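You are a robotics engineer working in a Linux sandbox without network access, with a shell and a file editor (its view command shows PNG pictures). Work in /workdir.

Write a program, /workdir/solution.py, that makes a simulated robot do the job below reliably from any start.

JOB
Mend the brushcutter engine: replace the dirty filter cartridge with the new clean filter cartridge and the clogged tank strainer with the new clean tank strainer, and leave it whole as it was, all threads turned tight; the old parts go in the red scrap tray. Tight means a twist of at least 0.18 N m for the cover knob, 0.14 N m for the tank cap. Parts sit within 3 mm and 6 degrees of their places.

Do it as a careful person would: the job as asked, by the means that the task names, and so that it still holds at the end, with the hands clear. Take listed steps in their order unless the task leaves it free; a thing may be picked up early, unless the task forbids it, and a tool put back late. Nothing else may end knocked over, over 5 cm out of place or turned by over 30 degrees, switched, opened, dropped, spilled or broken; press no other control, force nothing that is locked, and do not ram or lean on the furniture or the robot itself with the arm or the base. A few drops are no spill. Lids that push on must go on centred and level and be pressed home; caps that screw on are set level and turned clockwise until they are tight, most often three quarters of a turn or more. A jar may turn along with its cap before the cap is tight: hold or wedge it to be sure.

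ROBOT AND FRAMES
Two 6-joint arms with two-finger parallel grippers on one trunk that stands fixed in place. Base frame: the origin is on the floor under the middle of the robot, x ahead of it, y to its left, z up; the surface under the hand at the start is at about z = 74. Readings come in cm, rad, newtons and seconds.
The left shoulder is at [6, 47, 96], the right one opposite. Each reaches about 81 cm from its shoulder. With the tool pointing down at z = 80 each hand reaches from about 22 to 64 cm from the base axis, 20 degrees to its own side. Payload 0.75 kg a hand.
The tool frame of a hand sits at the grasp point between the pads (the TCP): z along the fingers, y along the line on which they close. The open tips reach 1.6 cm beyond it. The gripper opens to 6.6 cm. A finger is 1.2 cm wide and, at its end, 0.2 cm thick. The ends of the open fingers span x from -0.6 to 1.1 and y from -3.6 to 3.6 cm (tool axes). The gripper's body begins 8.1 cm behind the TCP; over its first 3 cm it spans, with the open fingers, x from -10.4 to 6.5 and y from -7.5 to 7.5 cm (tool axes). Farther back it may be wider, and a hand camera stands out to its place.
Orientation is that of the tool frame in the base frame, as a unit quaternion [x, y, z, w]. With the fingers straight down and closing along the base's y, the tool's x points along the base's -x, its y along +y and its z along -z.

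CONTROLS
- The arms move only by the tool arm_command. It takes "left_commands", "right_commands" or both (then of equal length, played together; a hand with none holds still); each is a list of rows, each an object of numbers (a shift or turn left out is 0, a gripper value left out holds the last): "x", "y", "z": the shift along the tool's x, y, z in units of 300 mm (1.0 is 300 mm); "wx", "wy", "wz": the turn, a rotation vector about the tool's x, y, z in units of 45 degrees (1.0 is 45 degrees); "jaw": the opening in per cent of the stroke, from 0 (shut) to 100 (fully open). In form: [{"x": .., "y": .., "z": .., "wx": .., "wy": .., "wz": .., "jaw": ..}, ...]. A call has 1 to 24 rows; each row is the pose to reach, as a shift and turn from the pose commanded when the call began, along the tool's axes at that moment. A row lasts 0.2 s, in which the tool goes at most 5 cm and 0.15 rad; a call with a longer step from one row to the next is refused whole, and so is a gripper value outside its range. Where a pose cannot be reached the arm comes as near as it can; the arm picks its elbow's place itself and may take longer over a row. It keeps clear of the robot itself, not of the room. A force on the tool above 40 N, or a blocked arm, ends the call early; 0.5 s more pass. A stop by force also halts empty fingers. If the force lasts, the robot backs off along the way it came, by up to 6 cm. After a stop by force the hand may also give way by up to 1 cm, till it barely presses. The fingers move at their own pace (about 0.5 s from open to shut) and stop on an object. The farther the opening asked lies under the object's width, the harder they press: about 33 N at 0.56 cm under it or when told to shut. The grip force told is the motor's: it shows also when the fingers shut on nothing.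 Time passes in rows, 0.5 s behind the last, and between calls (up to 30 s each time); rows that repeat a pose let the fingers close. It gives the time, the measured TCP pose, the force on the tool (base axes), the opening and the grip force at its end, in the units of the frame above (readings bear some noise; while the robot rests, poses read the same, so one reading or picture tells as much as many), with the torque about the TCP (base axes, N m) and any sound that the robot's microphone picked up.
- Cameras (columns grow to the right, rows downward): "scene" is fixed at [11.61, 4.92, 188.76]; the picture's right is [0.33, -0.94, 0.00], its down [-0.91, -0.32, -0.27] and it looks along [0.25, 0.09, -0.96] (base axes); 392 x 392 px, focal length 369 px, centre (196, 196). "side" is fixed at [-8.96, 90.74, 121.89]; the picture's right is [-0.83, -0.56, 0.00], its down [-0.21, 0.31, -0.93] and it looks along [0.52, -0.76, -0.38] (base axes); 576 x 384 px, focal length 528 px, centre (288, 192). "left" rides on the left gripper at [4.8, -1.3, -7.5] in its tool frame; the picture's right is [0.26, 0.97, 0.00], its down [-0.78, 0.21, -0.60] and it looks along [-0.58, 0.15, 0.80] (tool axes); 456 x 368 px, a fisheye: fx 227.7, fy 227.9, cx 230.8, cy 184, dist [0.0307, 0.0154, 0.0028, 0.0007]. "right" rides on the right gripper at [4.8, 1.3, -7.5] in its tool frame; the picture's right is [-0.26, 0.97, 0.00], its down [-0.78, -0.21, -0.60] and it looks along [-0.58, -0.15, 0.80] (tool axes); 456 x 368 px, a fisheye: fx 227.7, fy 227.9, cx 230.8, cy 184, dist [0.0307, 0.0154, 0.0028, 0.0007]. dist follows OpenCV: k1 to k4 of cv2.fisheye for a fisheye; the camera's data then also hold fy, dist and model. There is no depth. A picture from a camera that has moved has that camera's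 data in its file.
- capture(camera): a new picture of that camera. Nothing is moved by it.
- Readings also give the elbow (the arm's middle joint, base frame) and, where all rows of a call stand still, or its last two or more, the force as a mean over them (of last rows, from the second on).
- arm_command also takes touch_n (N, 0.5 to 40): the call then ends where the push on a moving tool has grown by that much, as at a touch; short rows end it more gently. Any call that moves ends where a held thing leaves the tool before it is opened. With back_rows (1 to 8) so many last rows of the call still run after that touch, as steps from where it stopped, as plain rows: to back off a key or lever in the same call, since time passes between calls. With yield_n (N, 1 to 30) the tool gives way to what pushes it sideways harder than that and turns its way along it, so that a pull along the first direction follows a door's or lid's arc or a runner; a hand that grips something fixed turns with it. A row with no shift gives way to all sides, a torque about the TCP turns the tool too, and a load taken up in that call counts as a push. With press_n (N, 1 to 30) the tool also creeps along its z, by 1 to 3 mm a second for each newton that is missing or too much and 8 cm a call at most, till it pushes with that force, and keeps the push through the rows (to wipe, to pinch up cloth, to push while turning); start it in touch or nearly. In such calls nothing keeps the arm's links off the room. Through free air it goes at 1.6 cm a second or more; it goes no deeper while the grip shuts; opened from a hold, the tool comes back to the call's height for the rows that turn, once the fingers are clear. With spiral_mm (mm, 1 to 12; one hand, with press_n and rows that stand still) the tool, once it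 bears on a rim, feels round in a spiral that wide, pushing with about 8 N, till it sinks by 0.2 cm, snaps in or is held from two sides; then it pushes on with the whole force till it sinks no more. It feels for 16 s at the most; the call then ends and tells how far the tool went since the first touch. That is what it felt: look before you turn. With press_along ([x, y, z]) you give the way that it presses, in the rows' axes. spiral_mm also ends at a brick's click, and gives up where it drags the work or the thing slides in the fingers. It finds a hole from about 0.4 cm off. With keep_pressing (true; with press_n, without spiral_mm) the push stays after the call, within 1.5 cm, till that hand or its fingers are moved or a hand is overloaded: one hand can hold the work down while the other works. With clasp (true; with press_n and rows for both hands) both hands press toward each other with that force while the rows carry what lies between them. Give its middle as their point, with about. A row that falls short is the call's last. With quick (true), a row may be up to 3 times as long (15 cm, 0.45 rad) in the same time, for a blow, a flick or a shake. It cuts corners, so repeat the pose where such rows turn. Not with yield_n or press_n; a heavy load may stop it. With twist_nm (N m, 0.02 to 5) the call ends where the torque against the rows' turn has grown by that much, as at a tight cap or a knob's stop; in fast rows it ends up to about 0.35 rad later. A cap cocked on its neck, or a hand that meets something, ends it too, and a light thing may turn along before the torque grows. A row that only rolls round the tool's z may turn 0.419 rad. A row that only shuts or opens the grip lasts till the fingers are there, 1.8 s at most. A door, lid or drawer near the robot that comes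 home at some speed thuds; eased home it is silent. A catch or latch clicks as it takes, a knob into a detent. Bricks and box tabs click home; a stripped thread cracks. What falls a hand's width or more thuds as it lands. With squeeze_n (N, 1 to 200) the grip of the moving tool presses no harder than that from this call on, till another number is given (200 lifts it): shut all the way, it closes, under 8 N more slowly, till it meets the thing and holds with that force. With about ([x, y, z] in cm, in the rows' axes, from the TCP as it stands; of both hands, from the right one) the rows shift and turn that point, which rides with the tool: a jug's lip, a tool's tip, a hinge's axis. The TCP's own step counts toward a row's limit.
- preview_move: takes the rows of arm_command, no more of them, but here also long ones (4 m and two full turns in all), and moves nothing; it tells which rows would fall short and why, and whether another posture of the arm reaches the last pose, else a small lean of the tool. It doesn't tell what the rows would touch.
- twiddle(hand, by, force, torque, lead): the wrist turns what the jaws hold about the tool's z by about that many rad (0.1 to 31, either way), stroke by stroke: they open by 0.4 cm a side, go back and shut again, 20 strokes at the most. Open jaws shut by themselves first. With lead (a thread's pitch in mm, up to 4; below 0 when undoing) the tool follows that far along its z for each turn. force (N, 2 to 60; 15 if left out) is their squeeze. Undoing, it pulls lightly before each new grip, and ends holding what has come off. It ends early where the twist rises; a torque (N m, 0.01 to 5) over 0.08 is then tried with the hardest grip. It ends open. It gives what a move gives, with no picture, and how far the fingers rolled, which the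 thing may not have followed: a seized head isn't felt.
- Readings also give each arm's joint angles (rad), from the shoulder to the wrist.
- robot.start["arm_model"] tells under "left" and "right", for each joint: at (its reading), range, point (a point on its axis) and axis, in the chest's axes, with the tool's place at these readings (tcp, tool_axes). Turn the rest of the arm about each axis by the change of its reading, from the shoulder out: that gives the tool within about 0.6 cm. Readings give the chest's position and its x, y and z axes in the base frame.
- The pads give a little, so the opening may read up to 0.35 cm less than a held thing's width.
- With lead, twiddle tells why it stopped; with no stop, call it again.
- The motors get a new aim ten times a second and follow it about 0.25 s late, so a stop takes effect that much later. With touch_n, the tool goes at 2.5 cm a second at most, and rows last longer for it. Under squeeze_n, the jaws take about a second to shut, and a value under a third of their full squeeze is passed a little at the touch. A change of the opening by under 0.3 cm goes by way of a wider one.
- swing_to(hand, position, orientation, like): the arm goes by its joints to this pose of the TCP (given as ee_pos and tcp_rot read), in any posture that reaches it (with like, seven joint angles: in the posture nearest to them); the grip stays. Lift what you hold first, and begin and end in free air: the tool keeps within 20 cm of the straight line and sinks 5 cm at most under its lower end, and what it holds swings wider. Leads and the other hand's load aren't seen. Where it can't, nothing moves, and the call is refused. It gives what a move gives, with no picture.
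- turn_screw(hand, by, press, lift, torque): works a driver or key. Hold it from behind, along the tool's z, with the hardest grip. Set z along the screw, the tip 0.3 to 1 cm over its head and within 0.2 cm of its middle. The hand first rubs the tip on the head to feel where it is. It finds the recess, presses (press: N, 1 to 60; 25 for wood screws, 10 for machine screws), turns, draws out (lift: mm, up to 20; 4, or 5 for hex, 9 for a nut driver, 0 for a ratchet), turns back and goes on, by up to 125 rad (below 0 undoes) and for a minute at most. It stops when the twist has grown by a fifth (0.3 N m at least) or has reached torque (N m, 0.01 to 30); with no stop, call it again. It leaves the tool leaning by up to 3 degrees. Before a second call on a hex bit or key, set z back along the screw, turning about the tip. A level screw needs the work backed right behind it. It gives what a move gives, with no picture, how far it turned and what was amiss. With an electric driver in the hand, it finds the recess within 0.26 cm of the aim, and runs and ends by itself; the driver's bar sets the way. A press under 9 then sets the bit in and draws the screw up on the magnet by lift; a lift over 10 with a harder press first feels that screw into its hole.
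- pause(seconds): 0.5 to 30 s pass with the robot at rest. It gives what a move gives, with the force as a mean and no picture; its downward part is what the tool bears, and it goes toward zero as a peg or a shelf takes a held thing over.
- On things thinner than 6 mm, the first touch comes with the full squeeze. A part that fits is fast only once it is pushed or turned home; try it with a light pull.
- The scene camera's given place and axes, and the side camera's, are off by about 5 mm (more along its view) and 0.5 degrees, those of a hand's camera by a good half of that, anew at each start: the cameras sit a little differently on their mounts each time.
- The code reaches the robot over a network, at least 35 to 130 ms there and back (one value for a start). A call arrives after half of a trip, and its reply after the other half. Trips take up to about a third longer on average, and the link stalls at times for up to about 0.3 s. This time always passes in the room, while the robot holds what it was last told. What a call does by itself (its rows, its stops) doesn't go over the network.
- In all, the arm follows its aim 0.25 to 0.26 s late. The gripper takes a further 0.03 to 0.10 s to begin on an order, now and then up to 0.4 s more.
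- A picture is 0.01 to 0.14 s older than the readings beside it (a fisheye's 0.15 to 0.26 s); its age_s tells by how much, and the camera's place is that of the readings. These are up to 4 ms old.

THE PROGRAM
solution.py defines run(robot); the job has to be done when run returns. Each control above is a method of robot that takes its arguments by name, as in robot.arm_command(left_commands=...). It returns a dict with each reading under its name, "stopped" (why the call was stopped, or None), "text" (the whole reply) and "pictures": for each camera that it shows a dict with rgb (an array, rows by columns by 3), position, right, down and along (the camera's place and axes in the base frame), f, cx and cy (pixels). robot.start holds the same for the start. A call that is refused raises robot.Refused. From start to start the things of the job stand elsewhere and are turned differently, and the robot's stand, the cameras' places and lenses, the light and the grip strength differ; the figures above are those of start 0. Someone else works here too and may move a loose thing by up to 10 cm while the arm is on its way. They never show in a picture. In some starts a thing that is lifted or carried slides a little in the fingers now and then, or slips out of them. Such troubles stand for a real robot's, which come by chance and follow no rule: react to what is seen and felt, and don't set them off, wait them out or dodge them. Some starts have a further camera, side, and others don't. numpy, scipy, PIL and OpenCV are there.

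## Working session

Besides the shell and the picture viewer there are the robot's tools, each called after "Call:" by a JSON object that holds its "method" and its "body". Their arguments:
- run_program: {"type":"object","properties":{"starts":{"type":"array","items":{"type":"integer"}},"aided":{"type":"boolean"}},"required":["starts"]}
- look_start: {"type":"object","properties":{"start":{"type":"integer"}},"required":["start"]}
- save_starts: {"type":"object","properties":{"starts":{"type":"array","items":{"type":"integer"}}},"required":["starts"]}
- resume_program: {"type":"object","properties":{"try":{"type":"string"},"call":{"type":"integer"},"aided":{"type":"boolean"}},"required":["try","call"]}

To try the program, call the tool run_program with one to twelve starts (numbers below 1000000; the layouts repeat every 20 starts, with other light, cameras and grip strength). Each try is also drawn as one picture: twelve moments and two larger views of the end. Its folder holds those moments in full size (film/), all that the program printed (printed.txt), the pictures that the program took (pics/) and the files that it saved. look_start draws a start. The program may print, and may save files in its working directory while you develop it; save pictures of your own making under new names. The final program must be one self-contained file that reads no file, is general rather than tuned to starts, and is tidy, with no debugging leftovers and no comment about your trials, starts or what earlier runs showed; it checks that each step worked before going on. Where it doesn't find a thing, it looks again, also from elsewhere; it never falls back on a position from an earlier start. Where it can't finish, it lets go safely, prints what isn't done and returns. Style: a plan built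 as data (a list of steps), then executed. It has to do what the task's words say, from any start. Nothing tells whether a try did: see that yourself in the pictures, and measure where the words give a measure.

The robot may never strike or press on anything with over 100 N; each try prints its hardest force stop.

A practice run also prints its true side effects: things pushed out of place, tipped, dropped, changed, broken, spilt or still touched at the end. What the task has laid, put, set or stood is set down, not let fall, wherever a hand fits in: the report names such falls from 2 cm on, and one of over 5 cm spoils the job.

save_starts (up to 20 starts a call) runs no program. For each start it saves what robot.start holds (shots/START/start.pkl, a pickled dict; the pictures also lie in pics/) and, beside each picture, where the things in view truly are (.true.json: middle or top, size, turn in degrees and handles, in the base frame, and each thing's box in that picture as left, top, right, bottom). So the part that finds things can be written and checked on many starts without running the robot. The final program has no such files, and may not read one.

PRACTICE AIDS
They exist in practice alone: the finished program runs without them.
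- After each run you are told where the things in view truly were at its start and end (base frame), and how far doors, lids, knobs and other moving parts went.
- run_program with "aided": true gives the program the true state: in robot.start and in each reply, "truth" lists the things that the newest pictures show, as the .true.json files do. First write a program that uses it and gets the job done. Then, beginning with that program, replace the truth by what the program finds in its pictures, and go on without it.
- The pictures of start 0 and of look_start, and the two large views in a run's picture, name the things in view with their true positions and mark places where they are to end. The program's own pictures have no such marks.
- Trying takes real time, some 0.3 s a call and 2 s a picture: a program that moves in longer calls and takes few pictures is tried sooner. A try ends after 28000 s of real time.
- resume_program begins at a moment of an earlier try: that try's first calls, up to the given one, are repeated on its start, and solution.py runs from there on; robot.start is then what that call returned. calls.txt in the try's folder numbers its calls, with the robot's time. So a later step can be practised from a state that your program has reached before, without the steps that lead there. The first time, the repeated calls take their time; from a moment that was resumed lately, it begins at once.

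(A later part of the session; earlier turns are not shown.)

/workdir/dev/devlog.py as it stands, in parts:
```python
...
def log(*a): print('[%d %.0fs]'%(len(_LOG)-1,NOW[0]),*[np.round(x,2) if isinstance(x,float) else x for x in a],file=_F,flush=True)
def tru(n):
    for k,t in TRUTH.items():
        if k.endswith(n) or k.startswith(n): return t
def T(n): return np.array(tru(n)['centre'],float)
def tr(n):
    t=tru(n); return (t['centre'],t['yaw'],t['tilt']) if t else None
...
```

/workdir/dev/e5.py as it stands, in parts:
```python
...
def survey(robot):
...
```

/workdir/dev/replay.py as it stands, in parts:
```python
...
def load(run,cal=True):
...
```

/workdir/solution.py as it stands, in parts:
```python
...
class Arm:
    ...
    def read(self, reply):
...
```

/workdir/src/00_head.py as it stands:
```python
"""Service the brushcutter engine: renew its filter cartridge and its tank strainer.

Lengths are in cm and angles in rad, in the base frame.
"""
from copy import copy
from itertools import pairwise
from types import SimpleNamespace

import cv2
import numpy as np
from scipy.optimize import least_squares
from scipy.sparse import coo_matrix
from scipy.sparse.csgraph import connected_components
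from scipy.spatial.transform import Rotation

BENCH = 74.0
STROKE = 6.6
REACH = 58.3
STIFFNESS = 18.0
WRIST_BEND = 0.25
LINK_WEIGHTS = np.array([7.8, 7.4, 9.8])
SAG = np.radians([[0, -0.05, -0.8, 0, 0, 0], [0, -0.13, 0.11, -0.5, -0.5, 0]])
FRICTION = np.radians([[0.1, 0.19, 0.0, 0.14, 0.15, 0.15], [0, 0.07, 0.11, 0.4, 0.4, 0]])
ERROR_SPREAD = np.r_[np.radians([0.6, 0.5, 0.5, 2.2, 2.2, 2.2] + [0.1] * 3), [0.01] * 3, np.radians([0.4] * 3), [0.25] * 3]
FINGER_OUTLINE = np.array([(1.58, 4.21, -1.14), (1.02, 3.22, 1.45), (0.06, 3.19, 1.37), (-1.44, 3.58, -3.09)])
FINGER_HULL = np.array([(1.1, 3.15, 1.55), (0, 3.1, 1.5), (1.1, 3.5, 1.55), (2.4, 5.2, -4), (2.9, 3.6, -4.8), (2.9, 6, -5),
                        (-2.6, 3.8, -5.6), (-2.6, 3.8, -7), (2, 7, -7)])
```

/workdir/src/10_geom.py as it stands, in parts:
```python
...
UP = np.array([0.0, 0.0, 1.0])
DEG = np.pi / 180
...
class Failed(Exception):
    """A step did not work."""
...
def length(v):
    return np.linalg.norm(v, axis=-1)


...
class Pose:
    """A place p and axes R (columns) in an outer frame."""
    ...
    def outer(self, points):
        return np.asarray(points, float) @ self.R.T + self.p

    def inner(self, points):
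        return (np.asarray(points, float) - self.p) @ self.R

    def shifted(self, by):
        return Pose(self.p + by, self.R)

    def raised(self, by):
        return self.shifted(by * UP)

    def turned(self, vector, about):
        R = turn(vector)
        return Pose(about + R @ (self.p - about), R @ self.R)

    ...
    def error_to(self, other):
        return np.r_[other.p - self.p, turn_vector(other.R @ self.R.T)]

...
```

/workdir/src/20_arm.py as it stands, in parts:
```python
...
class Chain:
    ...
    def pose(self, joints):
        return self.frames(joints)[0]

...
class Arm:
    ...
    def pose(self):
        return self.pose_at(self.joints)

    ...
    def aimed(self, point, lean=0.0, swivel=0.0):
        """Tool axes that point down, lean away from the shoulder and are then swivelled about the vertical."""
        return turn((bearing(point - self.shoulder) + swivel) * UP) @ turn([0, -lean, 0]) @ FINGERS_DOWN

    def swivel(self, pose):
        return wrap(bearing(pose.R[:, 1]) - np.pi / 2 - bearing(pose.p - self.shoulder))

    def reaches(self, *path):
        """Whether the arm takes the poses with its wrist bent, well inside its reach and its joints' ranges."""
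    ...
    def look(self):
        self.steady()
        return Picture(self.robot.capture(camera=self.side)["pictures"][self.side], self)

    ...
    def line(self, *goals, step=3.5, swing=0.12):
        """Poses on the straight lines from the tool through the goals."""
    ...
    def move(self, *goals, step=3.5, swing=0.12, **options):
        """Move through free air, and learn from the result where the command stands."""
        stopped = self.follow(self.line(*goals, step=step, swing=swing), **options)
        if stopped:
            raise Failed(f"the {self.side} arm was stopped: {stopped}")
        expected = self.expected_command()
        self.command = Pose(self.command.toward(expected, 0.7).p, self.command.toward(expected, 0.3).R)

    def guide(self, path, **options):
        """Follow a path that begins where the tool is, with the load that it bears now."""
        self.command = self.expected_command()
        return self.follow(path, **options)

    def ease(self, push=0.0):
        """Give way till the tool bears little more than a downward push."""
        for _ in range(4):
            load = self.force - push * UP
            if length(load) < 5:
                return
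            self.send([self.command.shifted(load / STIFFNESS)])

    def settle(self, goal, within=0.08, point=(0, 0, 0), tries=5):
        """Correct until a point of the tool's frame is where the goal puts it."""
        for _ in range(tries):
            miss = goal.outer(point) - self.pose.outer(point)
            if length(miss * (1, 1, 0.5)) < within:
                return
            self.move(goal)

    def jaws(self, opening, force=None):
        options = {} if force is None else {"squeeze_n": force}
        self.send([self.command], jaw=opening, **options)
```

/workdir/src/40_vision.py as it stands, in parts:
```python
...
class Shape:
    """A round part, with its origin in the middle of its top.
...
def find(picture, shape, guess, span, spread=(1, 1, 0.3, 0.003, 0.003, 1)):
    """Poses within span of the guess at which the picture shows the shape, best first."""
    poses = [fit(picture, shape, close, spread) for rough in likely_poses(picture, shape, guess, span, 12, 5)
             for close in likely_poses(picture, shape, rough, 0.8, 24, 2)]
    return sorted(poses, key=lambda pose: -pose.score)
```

```bash
cd /workdir && sed -i 's/\[0.01\] \* 3, np.radians(\[0.4\]/[0.02] * 3, np.radians([0.4]/' src/00_head.py && cat > dev/e7.py <<'E'
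SH={'knob':Shape([(1.46,0),(0.29,0),(1.55,-0.2)],0.1),'cap':Shape([(2.6,-0.25),(2.4,0),(2.6,-3)]),'cover':Shape([(3.22,-1.65),(3.62,-2.05),(1.82,0),(1.82,-1.5)]),
 'cart':Shape([(2.7,0),(0.97,0)]),'str':Shape([(1.75,0),(1.32,0)])}
BITE={'knob':1.35,'cap':1.6,'cover':1.2,'cart':1.8,'str':0.9}; HT={'knob':1.8,'cap':3,'cover':6.1,'cart':3.4,'str':4.2}
NM={'knob':'cover knob','cap':'tank cap','cover':'filter cover','cart':'dirty','str':'clogged'}
PINCH=np.array([0.5,0,0.9])
def top(n): c=T(n); c[2]=tru(n)['foot_top_z'][1]; return c
def P(a,p,l=0,s=0): p=np.array(p,float); return Pose(p,a.aimed(p,l*DEG,s*DEG))
def H(a,sh,c,l=0,s=0):
    R=a.aimed(c,l*DEG,s*DEG); return Pose(c+(0.7*np.cos(l*DEG)+0.6*np.sin(l*DEG)-BITE[sh])*UP-R@PINCH,R)
def go(a,g,h=99,**k):
    a.move(Pose([*a.pose.p[:2],max(h,a.pose.p[2])],a.pose.R),Pose([*g.p[:2],max(h,g.p[2])],g.R),g,rest=1,**k)
def see(a,sh,c,span=2,sp=(1,1,0.3,.003,.003,1)):
    f=find(a.look(),SH[sh],Pose(c),span,sp)
    log('see',sh,*((f[0].p,f[0].score,f[0].R[:2,2]/DEG,'err',f[0].p-top(NM[sh])) if f else ())); return f[0].p if f and f[0].score>0.35 else np.array(c)
def views(a,c,l):
    for d,ll,s in((4,l,0),(7,l,40),(7,l,-40),(5,l+25,0)):
        g=P(a,c,ll,s)*Pose((0,0,-d))
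        if a.reaches(g): a.move(g,rest=1,quick=True,swing=0.3); a.look()
def down(a,g):
    for d in(1.0,0.4,0): a.move(g*Pose((0,0,-d)),step=1,rest=2)
    log('down',a.pose.error_to(g)[:3])
def stroke(a,c,ang,pitch,rate=0.13,**k):
    s=a.pose; ax=s.outer(s.inner(c)*(1,0,1)); n=int(abs(ang)/rate)+1
    return a.guide([s.turned(t*UP,ax).raised(pitch*t/2/np.pi) for t in np.linspace(0,ang,n+1)[1:]],quick=rate>0.14,**k)
def st(a,sh): return (a.force,a.torque,'roll %.2f'%(a.torque@a.pose.R[:,2]),a.opening,tr(NM[sh]),tr('brushcutter'))
def regrip(a,sh,c,l,s):
    a.ease(); a.jaws(6.6); a.move(H(a,sh,c,l,s),swing=0.3,quick=True,rest=2); c=see(a,sh,c,1); a.settle(H(a,sh,c,l,s),0.12,tries=2)
    m=a.pose.error_to(H(a,sh,c,l,s))[:3]; a.jaws(0,25); log('grip',m,*st(a,sh)); return c
def unscrew(a,sh,c,l,S,pitch,total):
    go(a,H(a,sh,c,l)*Pose((0,0,-4))); c=see(a,sh,c); c0=c.copy()
    a.move(H(a,sh,c,l,-S)*Pose((0,0,-3)),swing=0.3,quick=True); c=see(a,sh,c); down(a,H(a,sh,c,l,-S)); a.jaws(0,25); log('grip',*st(a,sh))
    for k in range(40):
        stroke(a,c,2*S*DEG,pitch,0.25 if l==0 else 0.13); log('  turned',*st(a,sh)); c=c+pitch*2*S/360*UP
        if (k+1)*2*S>=total:
            a.ease(); p1=a.pose; free=True
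            for d in(0.3,0.5,0.8):
                a.guide(a.line(a.pose.raised(d),step=0.3)); log('lift',a.pose.p[2]-p1.p[2],*st(a,sh))
                if a.force[2]<-9: free=False; break
            if free: break
        c=regrip(a,sh,c,l,-S)
    else: raise Failed('stuck')
    a.move(p1.raised(3.5),step=0.5); a.move(H(a,sh,c+4*UP,l,0),rest=1,swing=0.25,quick=True); log('out',*st(a,sh)); inhand(a,sh,c+4*UP); return np.r_[c[:2],c0[2]]
def inhand(a,sh,c):
    p=a.look(); f=find(p,SH[sh],Pose(c),1,(1,1,.5,.1,.1,1)); g=find(p,SH[sh],Pose(c),1,(1,1,.5,.003,.003,1))
    if not f or not g: return c
    log('inhand',f[0].score,f[0].R[:2,2]/DEG,a.pose.inner(f[0].p),'level',g[0].score,a.pose.inner(g[0].p),'err',f[0].p-top(NM[sh]),tr(NM[sh])); return g[0].p
def park(a,sh,xy,l):
    p=np.array([*xy,BENCH+HT[sh]]); s=next(s for s in(0,30,-30,60,-60,90,-90) if a.reaches(H(a,sh,p,l,s)));g=H(a,sh,p,l,s)
    go(a,g.raised(2),h=max(97,a.pose.p[2])); inhand(a,sh,p+2*UP); a.move(g.raised(0.4),step=0.5); a.guide(a.line(g.raised(-0.3),step=0.3)); log('set',a.pose.p-g.p,*st(a,sh)); a.jaws(6.6); a.move(g*Pose((0,0,-4)),rest=1); p=see(a,sh,p); log('parked',tr(NM[sh])); return p,s
def pull(a,sh,c,l,by,s=0,v=False):
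    go(a,H(a,sh,c,l,s)*Pose((0,0,-4)))
    if v: views(a,c,l); a.move(H(a,sh,c,l,s)*Pose((0,0,-4)),rest=1)
    c=see(a,sh,c); g=H(a,sh,c,l,s); down(a,g); a.jaws(0,20); log('grip',*st(a,sh)); g=a.pose
    for d in(0.7,2): a.guide(a.line(g.raised(d),step=0.5)); log('pull',a.pose.p-g.p,*st(a,sh))
    a.move(g.raised(by),step=1,rest=1); log('pull',a.pose.p-g.p,*st(a,sh)); inhand(a,sh,c+by*UP); return c
def fit_on(a,sh,c,l,s,by,h=99):
    g=H(a,sh,c,l,s); go(a,g.raised(by),h=h); q=inhand(a,sh,c+by*UP); off=a.pose.inner(q)*(1,0,1); g=g.shifted(c-g.outer(off)); a.move(g.raised(by-0.4),rest=2); a.settle(g.raised(by-0.4))
    for d in np.r_[np.arange(by-0.8,1.3,-0.7),np.arange(1.2,-0.5,-0.3)]:
        a.guide(a.line(g.raised(d),step=0.4)); log('fit %.1f'%d,a.pose.p-g.p,*st(a,sh))
        if a.force[2]>8: break
    return g
def screw(a,sh,c,l,S,pitch,turns):
    c=c+pitch*turns*UP; fit_on(a,sh,c,l,S,2.5); a.look()
    for k in range(40):
        r=stroke(a,c,-2*S*DEG,pitch,0.13,twist_nm=0.15); log('  turned',a.swivel(a.pose)/DEG,*st(a,sh)); c=c-pitch*2*S/360*UP
        if r: break
        c=regrip(a,sh,c,l,S)
        if k*2*S>turns*360+500: return
    log('TIGHTEN'); c=regrip(a,sh,c,l,min(S,60))
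    for k in range(10): stroke(a,c,-8*DEG,0,0.05); log('  t',a.swivel(a.pose)/DEG,*st(a,sh))
    a.jaws(6.6); log('end',*st(a,sh))
def main(robot):
    (L,R),pics=survey(robot); robot.capture(camera='scene')
    c=top('cover knob'); a=min((L,R),key=lambda a:length(c-a.shoulder)); sg=1 if a is L else -1
    try:
      if round(T('brushcutter')[0],1) in KNOBSIDE:
        l=next(l for l in(0,10,20,25,30,35) if a.reaches(P(a,c+7*UP,l))); S=max(s for s in range(10,150,10) if a.reaches(H(a,'knob',c+3*UP,l,s)) and a.reaches(H(a,'knob',c+3*UP,l,-s))); log(a.side,l,S)
        spots=[(28,2),(28,-8),(28,12)] if c[0]>44 else [(55,-5),(54,-14),(26,-14)]
        c=unscrew(a,'knob',c,l,S,0.1,2200); pk,sk=park(a,'knob',spots[0],l)
        c[2]=89.6; c=pull(a,'cover',c,l,8.5,v=True); pc,sc=park(a,'cover',spots[1],l)
        c[2]=87.5; go(a,P(a,c,l)*Pose((0,0,-7))); a.look(); log(TRUTH.keys(),tru('dirty')); c[2]=top('dirty')[2]
        c=pull(a,'cart',c,l,8.5,v=True); pd,sd=park(a,'cart',spots[2],l)
        go(a,P(a,c,l)*Pose((0,0,-8))); views(a,c+2*UP,l)
        pull(a,'cart',pd,l,4,sd); g=fit_on(a,'cart',c,l,0,8.5,h=96); a.jaws(6.6); a.move(g*Pose((0,0,-6)),rest=1); c=see(a,'cart',c); log('fitted',tr('dirty'))
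        c[2]=89.6; pull(a,'cover',pc,l,4,sc); g=fit_on(a,'cover',c,l,0,8.5); a.jaws(6.6); a.move(g*Pose((0,0,-4)),rest=1); c=see(a,'cover',c); log('fitted',tr('filter cover'))
        c[2]=91.4; pull(a,'knob',pk,l,4,sk); screw(a,'knob',c,l,S,0.1,6)
      else:
        a=L; c=unscrew(L,'cap',top('tank cap'),0,130,0.4,740); pk,sk=park(L,'cap',(27,12),0)
        c[2]=85; go(L,P(L,c+4*UP)); L.look(); log(TRUTH.keys(),tru('clogged')); c=pull(L,'str',c,0,5.5,v=True); pd,sd=park(L,'str',(27,4),0)
        go(L,P(L,c+4*UP)); views(L,c,0)
        pull(L,'str',pd,0,4,sd,v=True); g=fit_on(L,'str',c,0,0,4.5); L.jaws(6.6); L.move(g.raised(4),rest=1); c=see(L,'str',c); log('fitted',tr('clogged'))
        c[2]=85.6; pull(L,'cap',pk,0,4,sk); screw(L,'cap',c,0,130,0.4,2)
    except Exception as e:
        import traceback; log('FAILED',traceback.format_exc())
E
python - <<'E'
import json
for s in range(20):
    t=json.load(open([f for f in __import__('glob').glob(f'/workdir/shots/{s}/pics/*scene.true.json')][0]))
    t=t if isinstance(t,list) else t.get('things',t)
    d={x['name']:x for x in t}
    print(s,d['brushcutter engine']['centre'][:2],d['brushcutter engine']['yaw'],[d[n]['centre'][:2] if n in d else None for n in('cover knob','tank cap','clean filter cartridge','clean tank strainer','service parts tray','red scrap tray')])
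E
```

```text
0 [37.3, 7.6] -86.0 [[38.1, -2.4], [35.0, 18.0], [50.4, 30.7], [25.0, 42.4], [37.5, 34.0], [44.4, -21.7]]
1 [43.4, 7.5] -104.0 [[40.9, -2.2], [44.5, 18.0], [30.7, 30.4], [47.4, 35.8], None, [49.2, -24.8]]
2 [47.1, 6.1] -84.0 [[48.1, -3.9], [44.6, 16.4], [31.3, 18.4], [42.7, 43.2], [44.9, 33.1], [49.9, -23.3]]
3 [38.9, 8.6] -92.0 [[38.6, -1.3], [37.8, 19.2], [29.4, 29.9], [58.1, 42.2], [42.5, 34.0], [50.7, -22.4]]
4 [47.0, 11.0] -101.0 [[45.1, 1.2], [47.5, 21.6], [29.9, 33.3], [30.9, 42.5], None, None]
5 [43.7, 11.5] -81.0 [[45.3, 1.6], [40.5, 21.6], [36.4, 35.6], [42.0, 43.8], [48.3, 39.2], None]
6 [45.4, 7.6] -101.0 [[43.6, -2.3], [45.9, 18.2], [47.3, 35.4], [30.0, 28.8], None, [38.7, -22.9]]
7 [34.3, 12.4] -94.0 [[33.6, 2.4], [33.6, 23.0], [48.5, 22.5], [50.3, 33.5], [33.5, 40.4], [41.6, -17.5]]
8 [46.7, 11.8] -60.0 [[51.6, 3.1], [40.2, 20.2], [42.8, 34.9], [58.6, 43.4], [45.3, 39.0], None]
9 [48.1, 6.3] -82.0 [[49.6, -3.6], [45.1, 16.5], [41.5, 42.5], [32.0, 23.3], [37.6, 38.0], [39.3, -22.8]]
10 [41.9, 7.5] -83.0 [[43.0, -2.4], [39.1, 17.8], [30.2, 31.8], [34.4, 43.7], [41.3, 33.8], [47.8, -21.4]]
11 [44.1, 6.1] -103.0 [[41.8, -3.6], [45.0, 16.7], [41.6, 38.7], [33.5, 42.9], [41.2, 34.8], [48.2, -23.9]]
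12 [46.1, 11.4] -98.0 [[44.8, 1.5], [46.0, 22.0], [44.9, 44.5], [57.8, 35.1], [43.8, 41.7], None]
13 [47.0, 6.1] -101.0 [[45.1, -3.7], [47.5, 16.7], [54.1, 28.4], [29.4, 31.5], [42.5, 34.0], [43.2, -23.5]]
14 [44.1, 7.2] -68.0 [[47.8, -2.1], [38.8, 16.4], [55.9, 31.8], [35.1, 39.8], [41.1, 35.2], [44.1, -23.5]]
15 [47.9, 8.1] -95.0 [[47.0, -1.9], [47.4, 18.6], [30.4, 19.7], [54.0, 28.1], [42.5, 34.0], [44.6, -21.9]]
16 [39.6, 7.5] -97.0 [[38.5, -2.5], [39.4, 18.1], [30.1, 42.1], [45.0, 43.7], [42.5, 34.0], [48.6, -25.2]]
17 [50.7, 11.0] -99.0 [[49.2, 1.1], [50.9, 21.6], [46.6, 37.7], [40.8, 46.3], [45.2, 42.0], None]
18 [45.6, 7.9] -82.0 [[47.0, -2.0], [42.7, 18.1], [41.4, 35.3], [55.8, 34.6], [38.2, 34.9], [47.1, -23.2]]
19 [39.2, 6.5] -98.0 [[37.9, -3.5], [39.1, 17.1], [55.5, 18.7], [29.6, 36.2], [44.1, 37.9], [45.2, -24.8]]
```

```bash
cd /workdir && sed -i 's/^PINCH=.*/&\nKNOBSIDE=[37.3,38.9,48.1,47.0]/' dev/e7.py && cat src/*.py dev/devlog.py dev/e5.py dev/e7.py > solution.py && python -c "import ast;ast.parse(open('solution.py').read())"
```

```text
(no output)
```

Call:
{"method": "run_program", "body": {"starts": [0,3,9,1,2,6], "aided": true}}

```text
start 0: the program ran to its end; ended at 308 s after 212 calls; force stops 0; side effects: engine knob is still touched; picture: runs/009_start0/film.png
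truly, at the start (base frame, cm): brushcutter engine middle [37.3, 7.6, 83.1], turned -86.0 degrees; clean filter cartridge middle [50.4, 30.7, 75.7], turned -38.0 degrees; clean tank strainer middle [25.0, 42.4, 76.1], turned 33.0 degrees; filter cover middle [38.1, -2.4, 86.5], turned -86.0 degrees; cover knob middle [38.1, -2.4, 90.5], turned -86.0 degrees; tank cap middle [35.0, 18.0, 84.1], turned -86.0 degrees; engine scrap top [44.4, -21.7, 74.4], turned -117.0 degrees; red scrap tray middle [44.4, -21.7, 75.5], turned -117.0 degrees; service parts tray middle [37.5, 34.0, 74.6], turned -90.0 degrees
truly, at the end (base frame, cm): brushcutter engine middle [37.5, 7.4, 83.1], turned -85.0 degrees; clean filter cartridge middle [50.4, 30.7, 75.7], turned -38.0 degrees; clean tank strainer middle [25.0, 42.4, 76.1], turned 33.0 degrees; filter cover middle [38.3, -2.5, 86.5], turned -85.0 degrees; cover knob middle [38.2, -2.8, 95.3], turned -13.0 degrees; tank cap middle [35.1, 17.8, 84.1], turned -85.0 degrees; engine scrap top [44.4, -21.7, 74.4], turned -117.0 degrees; red scrap tray middle [44.4, -21.7, 75.5], turned -117.0 degrees; service parts tray middle [37.5, 34.0, 74.6], turned -90.0 degrees; fuel primer middle [63.5, -27.8, 75.5], turned -8.0 degrees

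start 3: the program ran to its end; ended at 316 s after 223 calls; force stops 0; side effects: engine knob is still touched; picture: runs/009_start3/film.png
truly, at the start (base frame, cm): brushcutter engine middle [38.9, 8.6, 83.1], turned -92.0 degrees; clean filter cartridge middle [29.4, 29.9, 75.7], turned 89.0 degrees; clean tank strainer middle [58.1, 42.2, 76.1], turned 165.0 degrees; filter cover middle [38.6, -1.3, 86.5], turned -92.0 degrees; cover knob middle [38.6, -1.3, 90.5], turned -92.0 degrees; tank cap middle [37.8, 19.2, 84.1], turned -92.0 degrees; engine scrap top [50.7, -22.4, 74.4], turned -122.0 degrees; service parts tray middle [42.5, 34.0, 74.6], turned -90.0 degrees; red scrap tray middle [50.7, -22.4, 75.5], turned -122.0 degrees
truly, at the end (base frame, cm): brushcutter engine middle [38.9, 8.6, 83.1], turned -92.0 degrees; clean filter cartridge middle [29.4, 29.9, 75.7], turned 89.0 degrees; clean tank strainer middle [58.1, 42.2, 76.1], turned 165.0 degrees; filter cover middle [38.6, -1.4, 86.5], turned -92.0 degrees; cover knob middle [38.5, -1.6, 94.9], turned -146.0 degrees; tank cap middle [37.8, 19.1, 84.1], turned -92.0 degrees; engine scrap top [50.7, -22.4, 74.4], turned -122.0 degrees; red scrap tray middle [50.7, -22.4, 75.5], turned -122.0 degrees; service parts tray middle [42.5, 34.0, 74.6], turned -90.0 degrees; fuel primer middle [68.5, -27.8, 75.5], turned -8.0 degrees

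start 9: the program ran to its end; ended at 1114 s after 875 calls; force stops 0; side effects: none; picture: runs/009_start9/film.png
truly, at the start (base frame, cm): brushcutter engine middle [48.1, 6.3, 83.1], turned -82.0 degrees; clean filter cartridge middle [41.5, 42.5, 76.1], turned 87.0 degrees; clean tank strainer middle [32.0, 23.3, 76.1], turned -174.0 degrees; filter cover middle [49.6, -3.6, 86.5], turned -82.0 degrees; cover knob middle [49.6, -3.6, 90.5], turned -82.0 degrees; tank cap middle [45.1, 16.5, 84.1], turned -82.0 degrees; engine scrap top [39.3, -22.8, 74.4], turned -112.0 degrees; red scrap tray middle [39.3, -22.8, 75.5], turned -112.0 degrees; service parts tray middle [37.6, 38.0, 74.6], turned -77.0 degrees
truly, at the end (base frame, cm): brushcutter engine middle [47.9, 5.8, 83.1], turned -83.0 degrees; clean filter cartridge middle [41.5, 42.5, 76.1], turned 87.0 degrees; clean tank strainer middle [32.0, 23.3, 76.1], turned -174.0 degrees; filter cover middle [49.0, -4.1, 86.5], turned -76.0 degrees; cover knob middle [49.1, -4.2, 90.5], turned 26.0 degrees; tank cap middle [45.1, 16.0, 84.1], turned -83.0 degrees; engine scrap top [39.3, -22.8, 74.4], turned -112.0 degrees; red scrap tray middle [39.3, -22.8, 75.5], turned -112.0 degrees; fuel primer middle [68.5, -27.8, 75.5], turned -8.0 degrees; service parts tray middle [37.6, 38.0, 74.6], turned -77.0 degrees; engine service leaflet middle [72.9, 32.3, 87.3], turned -98.0 degrees

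start 1: the program ran to its end; ended at 407 s after 310 calls; force stops 0; side effects: engine is still touched; picture: runs/009_start1/film.png
truly, at the start (base frame, cm): brushcutter engine middle [43.4, 7.5, 83.1], turned -104.0 degrees; clean filter cartridge middle [30.7, 30.4, 75.7], turned 108.0 degrees; clean tank strainer middle [47.4, 35.8, 76.5], turned 97.0 degrees; filter cover middle [40.9, -2.2, 86.5], turned -104.0 degrees; cover knob middle [40.9, -2.2, 90.5], turned -104.0 degrees; tank cap middle [44.5, 18.0, 84.1], turned -104.0 degrees; engine scrap top [49.2, -24.8, 74.4], turned -84.0 degrees; red scrap tray middle [49.2, -24.8, 75.5], turned -84.0 degrees
truly, at the end (base frame, cm): brushcutter engine middle [42.5, 8.4, 83.1], turned -100.0 degrees; clean filter cartridge middle [30.7, 30.4, 75.7], turned 108.0 degrees; clean tank strainer middle [47.4, 35.8, 76.5], turned 97.0 degrees; filter cover middle [40.7, -1.4, 86.5], turned -100.0 degrees; cover knob middle [40.7, -1.4, 90.5], turned -100.0 degrees; tank cap middle [42.9, 19.0, 84.1], turned -41.0 degrees; engine scrap top [49.2, -24.8, 74.4], turned -84.0 degrees; service parts tray middle [42.5, 34.0, 74.6], turned -90.0 degrees; engine service leaflet middle [74.8, 32.8, 87.3], turned -95.0 degrees; red scrap tray middle [49.2, -24.8, 75.5], turned -84.0 degrees

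start 2: the program ran to its end; ended at 397 s after 305 calls; force stops 0; side effects: engine is still touched; picture: runs/009_start2/film.png
truly, at the start (base frame, cm): brushcutter engine middle [47.1, 6.1, 83.1], turned -84.0 degrees; clean filter cartridge middle [31.3, 18.4, 75.7], turned 120.0 degrees; clean tank strainer middle [42.7, 43.2, 76.1], turned -178.0 degrees; filter cover middle [48.1, -3.9, 86.5], turned -84.0 degrees; cover knob middle [48.1, -3.9, 90.5], turned -84.0 degrees; tank cap middle [44.6, 16.4, 84.1], turned -84.0 degrees; engine scrap top [49.9, -23.3, 74.4], turned -64.0 degrees; service parts tray middle [44.9, 33.1, 74.6], turned -92.0 degrees; red scrap tray middle [49.9, -23.3, 75.5], turned -64.0 degrees
truly, at the end (base frame, cm): brushcutter engine middle [45.9, 7.2, 83.1], turned -80.0 degrees; clean filter cartridge middle [31.3, 18.4, 75.7], turned 120.0 degrees; clean tank strainer middle [42.7, 43.2, 76.1], turned -178.0 degrees; filter cover middle [47.6, -2.7, 86.5], turned -80.0 degrees; cover knob middle [47.6, -2.7, 90.5], turned -80.0 degrees; tank cap middle [42.7, 17.3, 84.1], turned -26.0 degrees; engine scrap top [49.9, -23.3, 74.4], turned -64.0 degrees; service parts tray middle [44.9, 33.1, 74.6], turned -92.0 degrees; engine service leaflet middle [72.7, 34.9, 87.3], turned -100.0 degrees; red scrap tray middle [49.9, -23.3, 75.5], turned -64.0 degrees

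start 6: the program ran to its end; ended at 418 s after 303 calls; force stops 0; side effects: engine is still touched; picture: runs/009_start6/film.png
truly, at the start (base frame, cm): brushcutter engine middle [45.4, 7.6, 83.1], turned -101.0 degrees; clean filter cartridge middle [47.3, 35.4, 76.1], turned -92.0 degrees; clean tank strainer middle [30.0, 28.8, 76.1], turned -66.0 degrees; filter cover middle [43.6, -2.3, 86.5], turned -101.0 degrees; cover knob middle [43.6, -2.3, 90.5], turned -101.0 degrees; tank cap middle [45.9, 18.2, 84.1], turned -101.0 degrees; engine scrap top [38.7, -22.9, 74.4], turned -83.0 degrees; red scrap tray middle [38.7, -22.9, 75.5], turned -83.0 degrees
truly, at the end (base frame, cm): brushcutter engine middle [44.4, 8.6, 83.1], turned -96.0 degrees; clean filter cartridge middle [47.3, 35.4, 76.1], turned -92.0 degrees; clean tank strainer middle [30.0, 28.8, 76.1], turned -66.0 degrees; filter cover middle [43.4, -1.4, 86.5], turned -96.0 degrees; cover knob middle [43.4, -1.4, 90.5], turned -96.0 degrees; tank cap middle [44.1, 19.2, 84.1], turned -37.0 degrees; engine scrap top [38.7, -22.9, 74.4], turned -83.0 degrees; service parts tray middle [44.0, 35.5, 74.6], turned -92.0 degrees; engine service leaflet middle [76.0, 32.8, 87.3], turned -91.0 degrees; red scrap tray middle [38.7, -22.9, 75.5], turned -83.0 degrees
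```

```bash
cd /workdir; grep -v " sv " runs/009_start1/dev.txt | sed 's/  */ /g' | cut -c1-190; tail -8 runs/009_start0/dev.txt | cut -c1-200
```

```text
[53 72s] calib 295 0.17 6.3
[53 72s] [-0.09 -0.48 -0.53 0.38 -0.11 -1.45 0.23 -1.18 0.07 1.04 -1.08 -0.88 -0.15 0.73 0.06 -0.32 1.18 -0.06]
[53 72s] [-1.34 -0.13 1.48 1.74 -0.29 -1.83 0.43 1.32 -0.08 -0.13 0.04 -2.01 0.32 -0.62 -0.9 0.31 -1.18 1.03]
[60 86s] see cap [44.52 18.18 85.56] 0.76 [ 0.02 -0. ] err [ 0.02 0.18 -0.04]
[63 89s] see cap [44.5 18.13 85.53] 0.73 [0.02 0.01] err [ 0. 0.13 -0.07]
[66 93s] down [-0.03 0.08 0.03]
[67 94s] grip [-1.8 1.7 4.1] [-0.14 -0.06 -0.04] roll 0.04 5.08 ([44.5, 18.0, 84.1], -104.0, 0) ([43.4, 7.5, 83.1], -104.0, 0)
[68 99s] turned [ 2.4 -1.6 -1.2] [ 0.01 -0.02 -0.02] roll 0.02 5.08 ([44.5, 18.0, 84.4], 155.0, 0) ([43.4, 7.5, 83.1], -104.0, 0)
[72 105s] see cap [44.52 18.13 85.87] 0.68 [ 0.03 -0.01] err [ 0.02 0.13 -0.03]
[75 108s] grip [ 0.02 -0.01 -0.08] [-4.5 2.7 -0.3] [ 0.1 -0.18 -0.01] roll 0.01 5.03 ([44.5, 18.0, 84.4], 155.0, 0) ([43.4, 7.5, 83.1], -104.0, 0)
[76 113s] turned [ 7.1 -4.2 -2. ] [ 0.12 0.35 -0.03] roll 0.03 5.03 ([44.5, 18.0, 84.7], 55.0, 0) ([43.3, 7.5, 83.1], -104.0, 0)
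[82 121s] see cap [44.52 18.11 86.16] 0.71 [ 0.03 -0.02] err [ 0.02 0.11 -0.04]
[84 123s] grip [-0.06 -0.05 -0.03] [-5.8 4.4 0.3] [-0.4 -0.22 0.01] roll -0.01 5.01 ([44.5, 18.0, 84.7], 55.0, 0) ([43.3, 7.5, 83.1], -104.0, 0)
[85 127s] turned [ 2.8 -1.2 -0.2] [ 0.05 -0.06 -0.04] roll 0.04 4.98 ([44.5, 18.0, 84.9], -45.0, 0) ([43.3, 7.5, 83.1], -104.0, 0)
[86 128s] lift 0.16 [-0.8 0.6 -2.8] [-0.02 -0.08 0.04] roll -0.04 4.98 ([44.5, 18.0, 85.0], -45.0, 0) ([43.3, 7.5, 83.1], -104.0, 0)
[87 129s] lift 0.68 [ 0.7 -0.2 -3. ] [-0.03 -0.1 -0.02] roll 0.02 4.98 ([44.5, 18.0, 85.6], -45.0, 0) ([43.3, 7.5, 83.1], -104.0, 0)
[88 130s] lift 1.46 [ 1. -0.6 -3.3] [-0.05 -0.12 -0.02] roll 0.02 4.98 ([44.5, 18.0, 86.3], -45.0, 0) ([43.3, 7.5, 83.1], -104.0, 0)
[90 134s] out [-0.8 1.2 0.5] [0.05 0.14 0.02] roll -0.02 4.98 ([44.4, 17.9, 88.8], -175.0, 1) ([43.3, 7.5, 83.1], -104.0, 0)
[92 136s] inhand 0.74 [0.64 0.4 ] [0.44 0.05 0.09] level 0.78 [0.44 0.04 0.1 ] err [ 0.08 0.16 -0.04] ([44.4, 17.9, 88.8], -175.0, 1)
[98 144s] inhand 0.66 [ 0.56 -0.17] [0.46 0.05 0.07] level 0.65 [0.46 0.04 0.08] err [ 0.1 0.32 -0.07] ([27.1, 11.9, 77.6], 163.0, 1)
[100 147s] set [ 0.06 -0.11 0.07] [-0.3 1.3 8.4] [ 0.3 -0.05 0.03] roll -0.03 4.98 ([27.0, 11.6, 75.5], 163.0, 0) ([43.3, 7.5, 83.1], -104.0, 0)
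[107 154s] see cap [27.09 11.84 77. ] 0.79 [-0.03 0. ] err [0.09 0.24 0. ]
[107 154s] parked ([27.0, 11.6, 75.5], 163.0, 0)
[113 163s] dict_keys(['brushcutter engine', 'clean filter cartridge', 'clean tank strainer', 'filter cover', 'cover knob', 'tank cap', 'engine scrap', 'red scrap tray', 'service parts tray',
[133 183s] see str [44.55 18.15 84.86] 0.81 [0.01 0. ] err [ 0.05 0.15 -0.14]
[136 187s] down [-0.09 0.03 -0.06]
[137 189s] grip [-2.6 0.8 5.3] [-0.15 -0.02 0.03] roll -0.03 3.39 ([44.5, 18.0, 82.9], -104.0, 0) ([43.4, 7.5, 83.1], -104.0, 0)
[138 190s] pull [ 0.09 -0.01 0.62] [ 0.1 -0.1 -2.8] [-0.04 -0.1 0. ] roll -0.00 3.39 ([44.6, 18.0, 83.5], -104.0, 0) ([43.4, 7.5, 83.1], -104.0, 0)
[139 192s] pull [ 0.04 -0.03 2. ] [-0.3 0.1 -2.4] [-0.03 -0.09 0. ] roll -0.00 3.39 ([44.5, 18.0, 84.9], -104.0, 0) ([43.4, 7.5, 83.1], -104.0, 0)
[140 193s] pull [-0.05 -0.02 5.6 ] [ 0.6 0. -2.4] [-0.04 -0.09 -0.01] roll 0.01 3.39 ([44.4, 18.0, 88.5], -104.0, 0) ([43.4, 7.5, 83.1], -104.0, 0)
[145 198s] inhand 0.76 [-1.64 -0.4 ] [0.68 0.02 0.38] level 0.72 [0.71 0.01 0.31] err [-0.03 0.16 0.08] ([44.5, 18.0, 88.7], -104.0, 0)
[151 206s] inhand 0.71 [0.66 0.56] [0.63 0.04 0.45] level 0.68 [0.64 0.04 0.43] err [0.07 0.33 0. ] ([27.0, 3.5, 78.6], -131.0, 0)
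[153 209s] set [ 0.06 0.08 -0.25] [-2.2 4. 3.9] [0.14 0.13 0.04] roll -0.04 3.39 ([27.0, 3.9, 76.1], -131.0, 0) ([43.4, 7.5, 83.1], -104.0, 0)
[160 216s] see str [27.05 4.14 78.18] 0.87 [ 0.01 -0. ] err [ 0.05 0.24 -0.02]
[160 216s] parked ([27.0, 3.9, 76.1], -131.0, 0)
[198 258s] see str [27.06 4.18 78.17] 0.85 [ 0.01 -0. ] err [ 0.06 0.28 -0.03]
[201 262s] down [ 0.09 -0.01 0.08]
[202 264s] grip [-0.8 0.4 4.5] [ 0.08 -0.04 -0.04] roll 0.04 3.38 ([27.0, 3.9, 76.1], -131.0, 0) ([43.4, 7.5, 83.1], -104.0, 0)
[203 265s] pull [0.01 0.03 0.74] [ 0.7 -1.1 -3.2] [-0.07 -0.08 -0.03] roll 0.03 3.38 ([27.0, 4.0, 76.9], -131.0, 0) ([43.4, 7.5, 83.1], -104.0, 0)
[204 266s] pull [ 0.06 -0.01 2.01] [-0.3 0. -3. ] [-0.13 -0.02 0.03] roll -0.03 3.38 ([27.1, 3.9, 78.1], -131.0, 0) ([43.4, 7.5, 83.1], -104.0, 0)
[205 267s] pull [ 0.11 -0.13 3.94] [-0.8 -0.5 -2.7] [-0.1 -0.04 0.02] roll -0.02 3.38 ([27.1, 3.8, 80.0], -131.0, 0) ([43.4, 7.5, 83.1], -104.0, 0)
[210 272s] inhand 0.69 [ 0.94 -0.26] [0.5 0.04 0.5 ] level 0.69 [0.49 0.03 0.52] err [-0.03 0.28 -0.02] ([27.2, 3.7, 80.2], -131.0, 1)
[216 281s] inhand 0.72 [-0.67 -0.86] [0.53 0.01 0.46] level 0.7 [0.54 0.01 0.45] err [-0.1 0.25 0.07] ([44.5, 18.1, 87.3], -104.0, 0)
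[218 283s] fit 3.7 [ 0.06 -0.05 3.75] [ 0.1 -0.4 1.4] [0.01 0.13 0. ] roll 0.00 3.38 ([44.7, 17.9, 86.4], -104.0, 0) ([43.4, 7.5, 83.1], -104.0, 0)
[219 284s] fit 3.0 [-0.05 -0.08 3.05] [ 0.1 -0.5 2. ] [ 0.14 0.08 -0.03] roll 0.03 3.38 ([44.6, 17.9, 85.7], -104.0, 0) ([43.4, 7.5, 83.1], -104.0, 0)
[220 285s] fit 2.3 [-0.03 0.07 2.31] [0.2 0.3 1.5] [0.11 0.08 0.01] roll -0.01 3.38 ([44.6, 18.0, 84.9], -104.0, 1) ([43.4, 7.5, 83.1], -104.0, 0)
[221 286s] fit 1.6 [-0.04 0.07 1.55] [-1. 1.9 1.3] [0.02 0.02 0.02] roll -0.02 3.38 ([44.6, 18.0, 84.2], -104.0, 0) ([43.4, 7.5, 83.1], -104.0, 0)
[222 287s] fit 1.2 [-0.04 -0.04 1.12] [-0.4 -0.1 1.2] [0.05 0.09 0.03] roll -0.03 3.38 ([44.5, 17.9, 83.8], -104.0, 0) ([43.4, 7.5, 83.1], -104.0, 0)
[223 287s] fit 0.9 [-0.03 -0.01 0.94] [-1.1 0.6 0.4] [ 0.17 0.14 -0.03] roll 0.03 3.38 ([44.6, 17.9, 83.6], -104.0, 0) ([43.4, 7.5, 83.1], -104.0, 0)
[224 288s] fit 0.6 [-0.04 0.01 0.64] [-2. 1.1 3.1] [0.09 0.2 0.03] roll -0.03 3.38 ([44.5, 17.9, 83.3], -104.0, 0) ([43.4, 7.5, 83.1], -104.0, 0)
[225 289s] fit 0.3 [-0.05 -0.01 0.45] [-3.5 2.4 4.2] [ 0.12 0.27 -0.01] roll 0.01 3.38 ([44.6, 17.9, 83.1], -104.0, 0) ([43.4, 7.5, 83.1], -104.0, 0)
[226 290s] fit -0.0 [-0.05 -0.02 0.27] [-9.4 7.7 11.6] [-0.03 0.25 -0.02] roll 0.02 3.38 ([44.5, 17.9, 82.9], -104.0, 0) ([43.4, 7.5, 83.1], -104.0, 0)
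[233 297s] see str [44.64 18.1 84.92] 0.81 [0.02 0.01] err [ 0.14 0.2 -0.08]
[233 297s] fitted ([44.5, 17.9, 82.9], -104.0, 0)
[239 305s] see cap [27.1 11.86 76.98] 0.8 [-0.01 -0. ] err [ 0.1 0.26 -0.02]
[242 309s] down [ 0.02 -0.01 0. ]
[243 311s] grip [-1.2 1.9 4.8] [0.14 0.11 0.04] roll -0.04 4.98 ([27.1, 11.6, 75.5], 163.0, 0) ([43.4, 7.5, 83.1], -104.0, 0)
[244 312s] pull [ 0.06 -0.05 0.71] [ 1.8 -1.8 -3.1] [-0.09 -0.02 -0.02] roll 0.02 4.98 ([27.1, 11.5, 76.2], 163.0, 0) ([43.4, 7.5, 83.1], -104.0, 0)
[245 313s] pull [0.02 0.05 1.81] [ 1.6 -0.6 -4.1] [-0.13 -0.03 0.03] roll -0.03 4.98 ([27.1, 11.6, 77.3], 163.0, 0) ([43.4, 7.5, 83.1], -104.0, 0)
[246 314s] pull [-0.08 0.07 3.85] [ 0.4 -0.5 -2.9] [-0.12 -0.06 0.04] roll -0.04 4.98 ([27.0, 11.7, 79.3], 163.0, 0) ([43.4, 7.5, 83.1], -104.0, 0)
[251 319s] inhand 0.72 [0.04 0.14] [ 0.46 0.05 -0.05] level 0.7 [ 0.45 0.04 -0.05] err [ 0.1 0.22 -0.03] ([27.0, 11.6, 79.5], 163.0, 0)
[257 330s] inhand 0.67 [ 0.1 -0.25] [ 0.46 0.04 -0.03] level 0.6 [ 0.46 0.04 -0.03] err [-0.02 0.15 -0.07] ([44.5, 17.9, 87.3], -44.0, 0)
[264 336s] fit 1.7 [-0.16 -0.09 1.74] [ 0.4 -0.8 2.7] [0.04 0.13 0.01] roll -0.01 4.98 ([44.4, 17.9, 86.7], -44.0, 0) ([43.4, 7.5, 83.1], -104.0, 0)
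[265 337s] fit 1.2 [0. 0.03 1.14] [ 0.1 -1.3 1.1] [0.08 0.12 0.05] roll -0.05 4.98 ([44.6, 18.0, 86.1], -45.0, 0) ([43.4, 7.5, 83.1], -104.0, 0)
[266 338s] fit 0.9 [0. 0.23 0.78] [-1.1 0. 0.9] [0.02 0.06 0.03] roll -0.03 4.98 ([44.6, 18.2, 85.7], -44.0, 1) ([43.4, 7.5, 83.1], -104.0, 0)
[267 339s] fit 0.6 [ 0. -0.08 0.66] [ 0.3 -1.1 1. ] [ 0.09 0.05 -0.04] roll 0.04 4.98 ([44.6, 17.9, 85.6], -44.0, 0) ([43.4, 7.5, 83.1], -104.0, 0)
[268 340s] fit 0.3 [-0.11 -0.07 0.18] [-1.4 0.8 1.3] [ 0. -0.07 -0.02] roll 0.02 4.98 ([44.5, 17.9, 85.1], -45.0, 0) ([43.4, 7.5, 83.1], -104.0, 0)
[269 340s] fit -0.0 [-0.06 -0.02 0.07] [-1.8 0.3 4.2] [0.01 0.15 0.01] roll -0.01 4.97 ([44.5, 18.0, 85.0], -43.0, 3) ([43.4, 7.5, 83.1], -104.0, 0)
[270 341s] fit -0.3 [-0.11 0.01 -0.04] [-3.4 2.6 8.5] [-0.02 0.26 0.02] roll -0.02 4.97 ([44.5, 18.0, 84.9], -43.0, 0) ([43.4, 7.5, 83.1], -104.0, 0)
[274 351s] turned -129.1 [ 1.6 -0.9 1.6] [0.57 0.39 0.04] roll -0.04 4.97 ([44.5, 18.0, 84.6], 58.0, 0) ([43.4, 7.5, 83.1], -104.0, 0)
[278 357s] see cap [44.49 18.15 86.09] 0.67 [-0.03 0.02] err [-0.01 0.15 -0.01]
[281 360s] grip [-0.07 0.06 0. ] [-4.6 3.1 0.5] [-0.13 -0.12 -0.01] roll 0.01 5.07 ([44.5, 18.0, 84.6], 58.0, 0) ([43.4, 7.5, 83.1], -104.0, 0)
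[283 369s] turned -129.31 [ 1.9 -3. -1.4] [0.07 0.03 0.05] roll -0.05 5.07 ([44.5, 18.0, 84.3], 158.0, 0) ([43.4, 7.5, 83.1], -104.0, 0)
[288 376s] see cap [44.48 18.13 85.79] 0.74 [-0.03 0.01] err [-0.02 0.13 -0.01]
[290 378s] grip [-0.03 -0.05 -0.07] [-4.8 3.5 0.5] [ 0.07 -0.23 -0.01] roll 0.01 5.09 ([44.5, 18.0, 84.3], 158.0, 0) ([43.4, 7.5, 83.1], -104.0, 0)
[292 385s] !! {'stopped': 'stopped in row 10 (left hand): the torque grew by the amount asked; the commanded pose is now the measured one', 'stopped in row 10 (left hand)': 'the torque grew 
[292 385s] turned -62.51 [-1.6 2.1 -1.3] [-0.22 -0.14 -0.23] roll 0.23 5.09 ([44.5, 18.0, 84.1], -35.0, 0) ([43.4, 7.5, 83.1], -104.0, 0)
[292 385s] TIGHTEN
[296 390s] see cap [44.49 18.19 85.59] 0.74 [0.03 0.01] err [-0.01 0.19 -0.01]
[299 392s] grip [-0.04 0.03 -0.13] [-5.7 5.9 1.5] [-0.48 -0.28 0.03] roll -0.03 5.09 ([44.5, 18.0, 84.1], -35.0, 0) ([43.4, 7.5, 83.1], -104.0, 0)
[300 394s] t 54.22 [-3.2 1.5 3.5] [0.33 0.33 0.26] roll -0.26 5.09 ([44.5, 18.0, 84.1], -41.0, 0) ([43.4, 7.5, 83.1], -104.0, 0)
[301 395s] t 47.89 [-5.2 3.3 -0.3] [ 0.01 -0.06 0.48] roll -0.48 5.09 ([44.5, 18.0, 84.1], -45.0, 0) ([43.4, 7.5, 83.1], -104.0, 0)
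[302 396s] t 38.94 [ 0. 0.6 -0.8] [-0.07 0.02 0.38] roll -0.38 4.95 ([44.5, 18.0, 84.1], -45.0, 0) ([43.4, 7.5, 83.1], -104.0, 0)
[303 398s] t 34.99 [-0.2 0.9 -0.6] [0.18 0.05 0.93] roll -0.93 4.96 ([44.5, 18.0, 84.1], -45.0, 0) ([43.4, 7.5, 83.1], -104.0, 0)
[304 399s] t 26.89 [ 2.8 -1.9 -1.3] [ 0.21 -0.08 0.92] roll -0.92 5.01 ([44.5, 18.0, 84.1], -45.0, 0) ([43.4, 7.5, 83.1], -104.0, 0)
[305 400s] t 17.28 [ 7.1 -4.3 0. ] [ 0.15 -0.12 0.68] roll -0.67 4.89 ([44.4, 18.1, 84.1], -44.0, 0) ([43.3, 7.5, 83.1], -104.0, 0)
[306 401s] t 10.44 [ 6.4 -4.4 -0.2] [ 0.28 -0.16 0.81] roll -0.80 4.84 ([44.1, 18.2, 84.1], -44.0, 0) ([43.2, 7.7, 83.1], -103.0, 0)
[307 403s] t 0.8 [ 9.1 -5.4 0.2] [ 0.08 -0.13 0.53] roll -0.53 4.45 ([43.7, 18.5, 84.1], -43.0, 0) ([42.9, 7.9, 83.1], -103.0, 0)
[308 405s] t -10.35 [ 8.2 -6.4 -0.6] [-0.04 -0.03 0.01] roll -0.01 3.82 ([43.3, 18.8, 84.1], -42.0, 0) ([42.7, 8.2, 83.1], -101.0, 0)
[309 406s] t -18.58 [ 5.7 -5.1 -0.8] [-0.04 -0.03 0. ] roll 0.00 2.79 ([42.9, 19.0, 84.1], -41.0, 0) ([42.5, 8.4, 83.1], -101.0, 0)
[310 407s] end [ 1.8 -0.9 0.8] [-0.11 -0.08 -0.01] roll 0.01 6.56 ([42.9, 19.0, 84.1], -41.0, 0) ([42.5, 8.4, 83.1], -100.0, 0)
  File "solution.py", line 733, in main
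    c=unscrew(a,'knob',c,l,S,0.1,2200); pk,sk=park(a,'knob',spots[0],l)
                                              ~~~~^^^^^^^^^^^^^^^^^^^^^
  File "solution.py", line 702, in park
    p=np.array([*xy,BENCH+HT[sh]]); s=next(s for s in(0,30,-30,60,-60,90,-90) if a.reaches(H(a,sh,p,l,s)));g=H(a,sh,p,l,s)
                                      ~~~~^^^^^^^^^^^^^^^^^^^^^^^^^^^^^^^^^^^^^^^^^^^^^^^^^^^^^^^^^^^^^^^^
StopIteration
```

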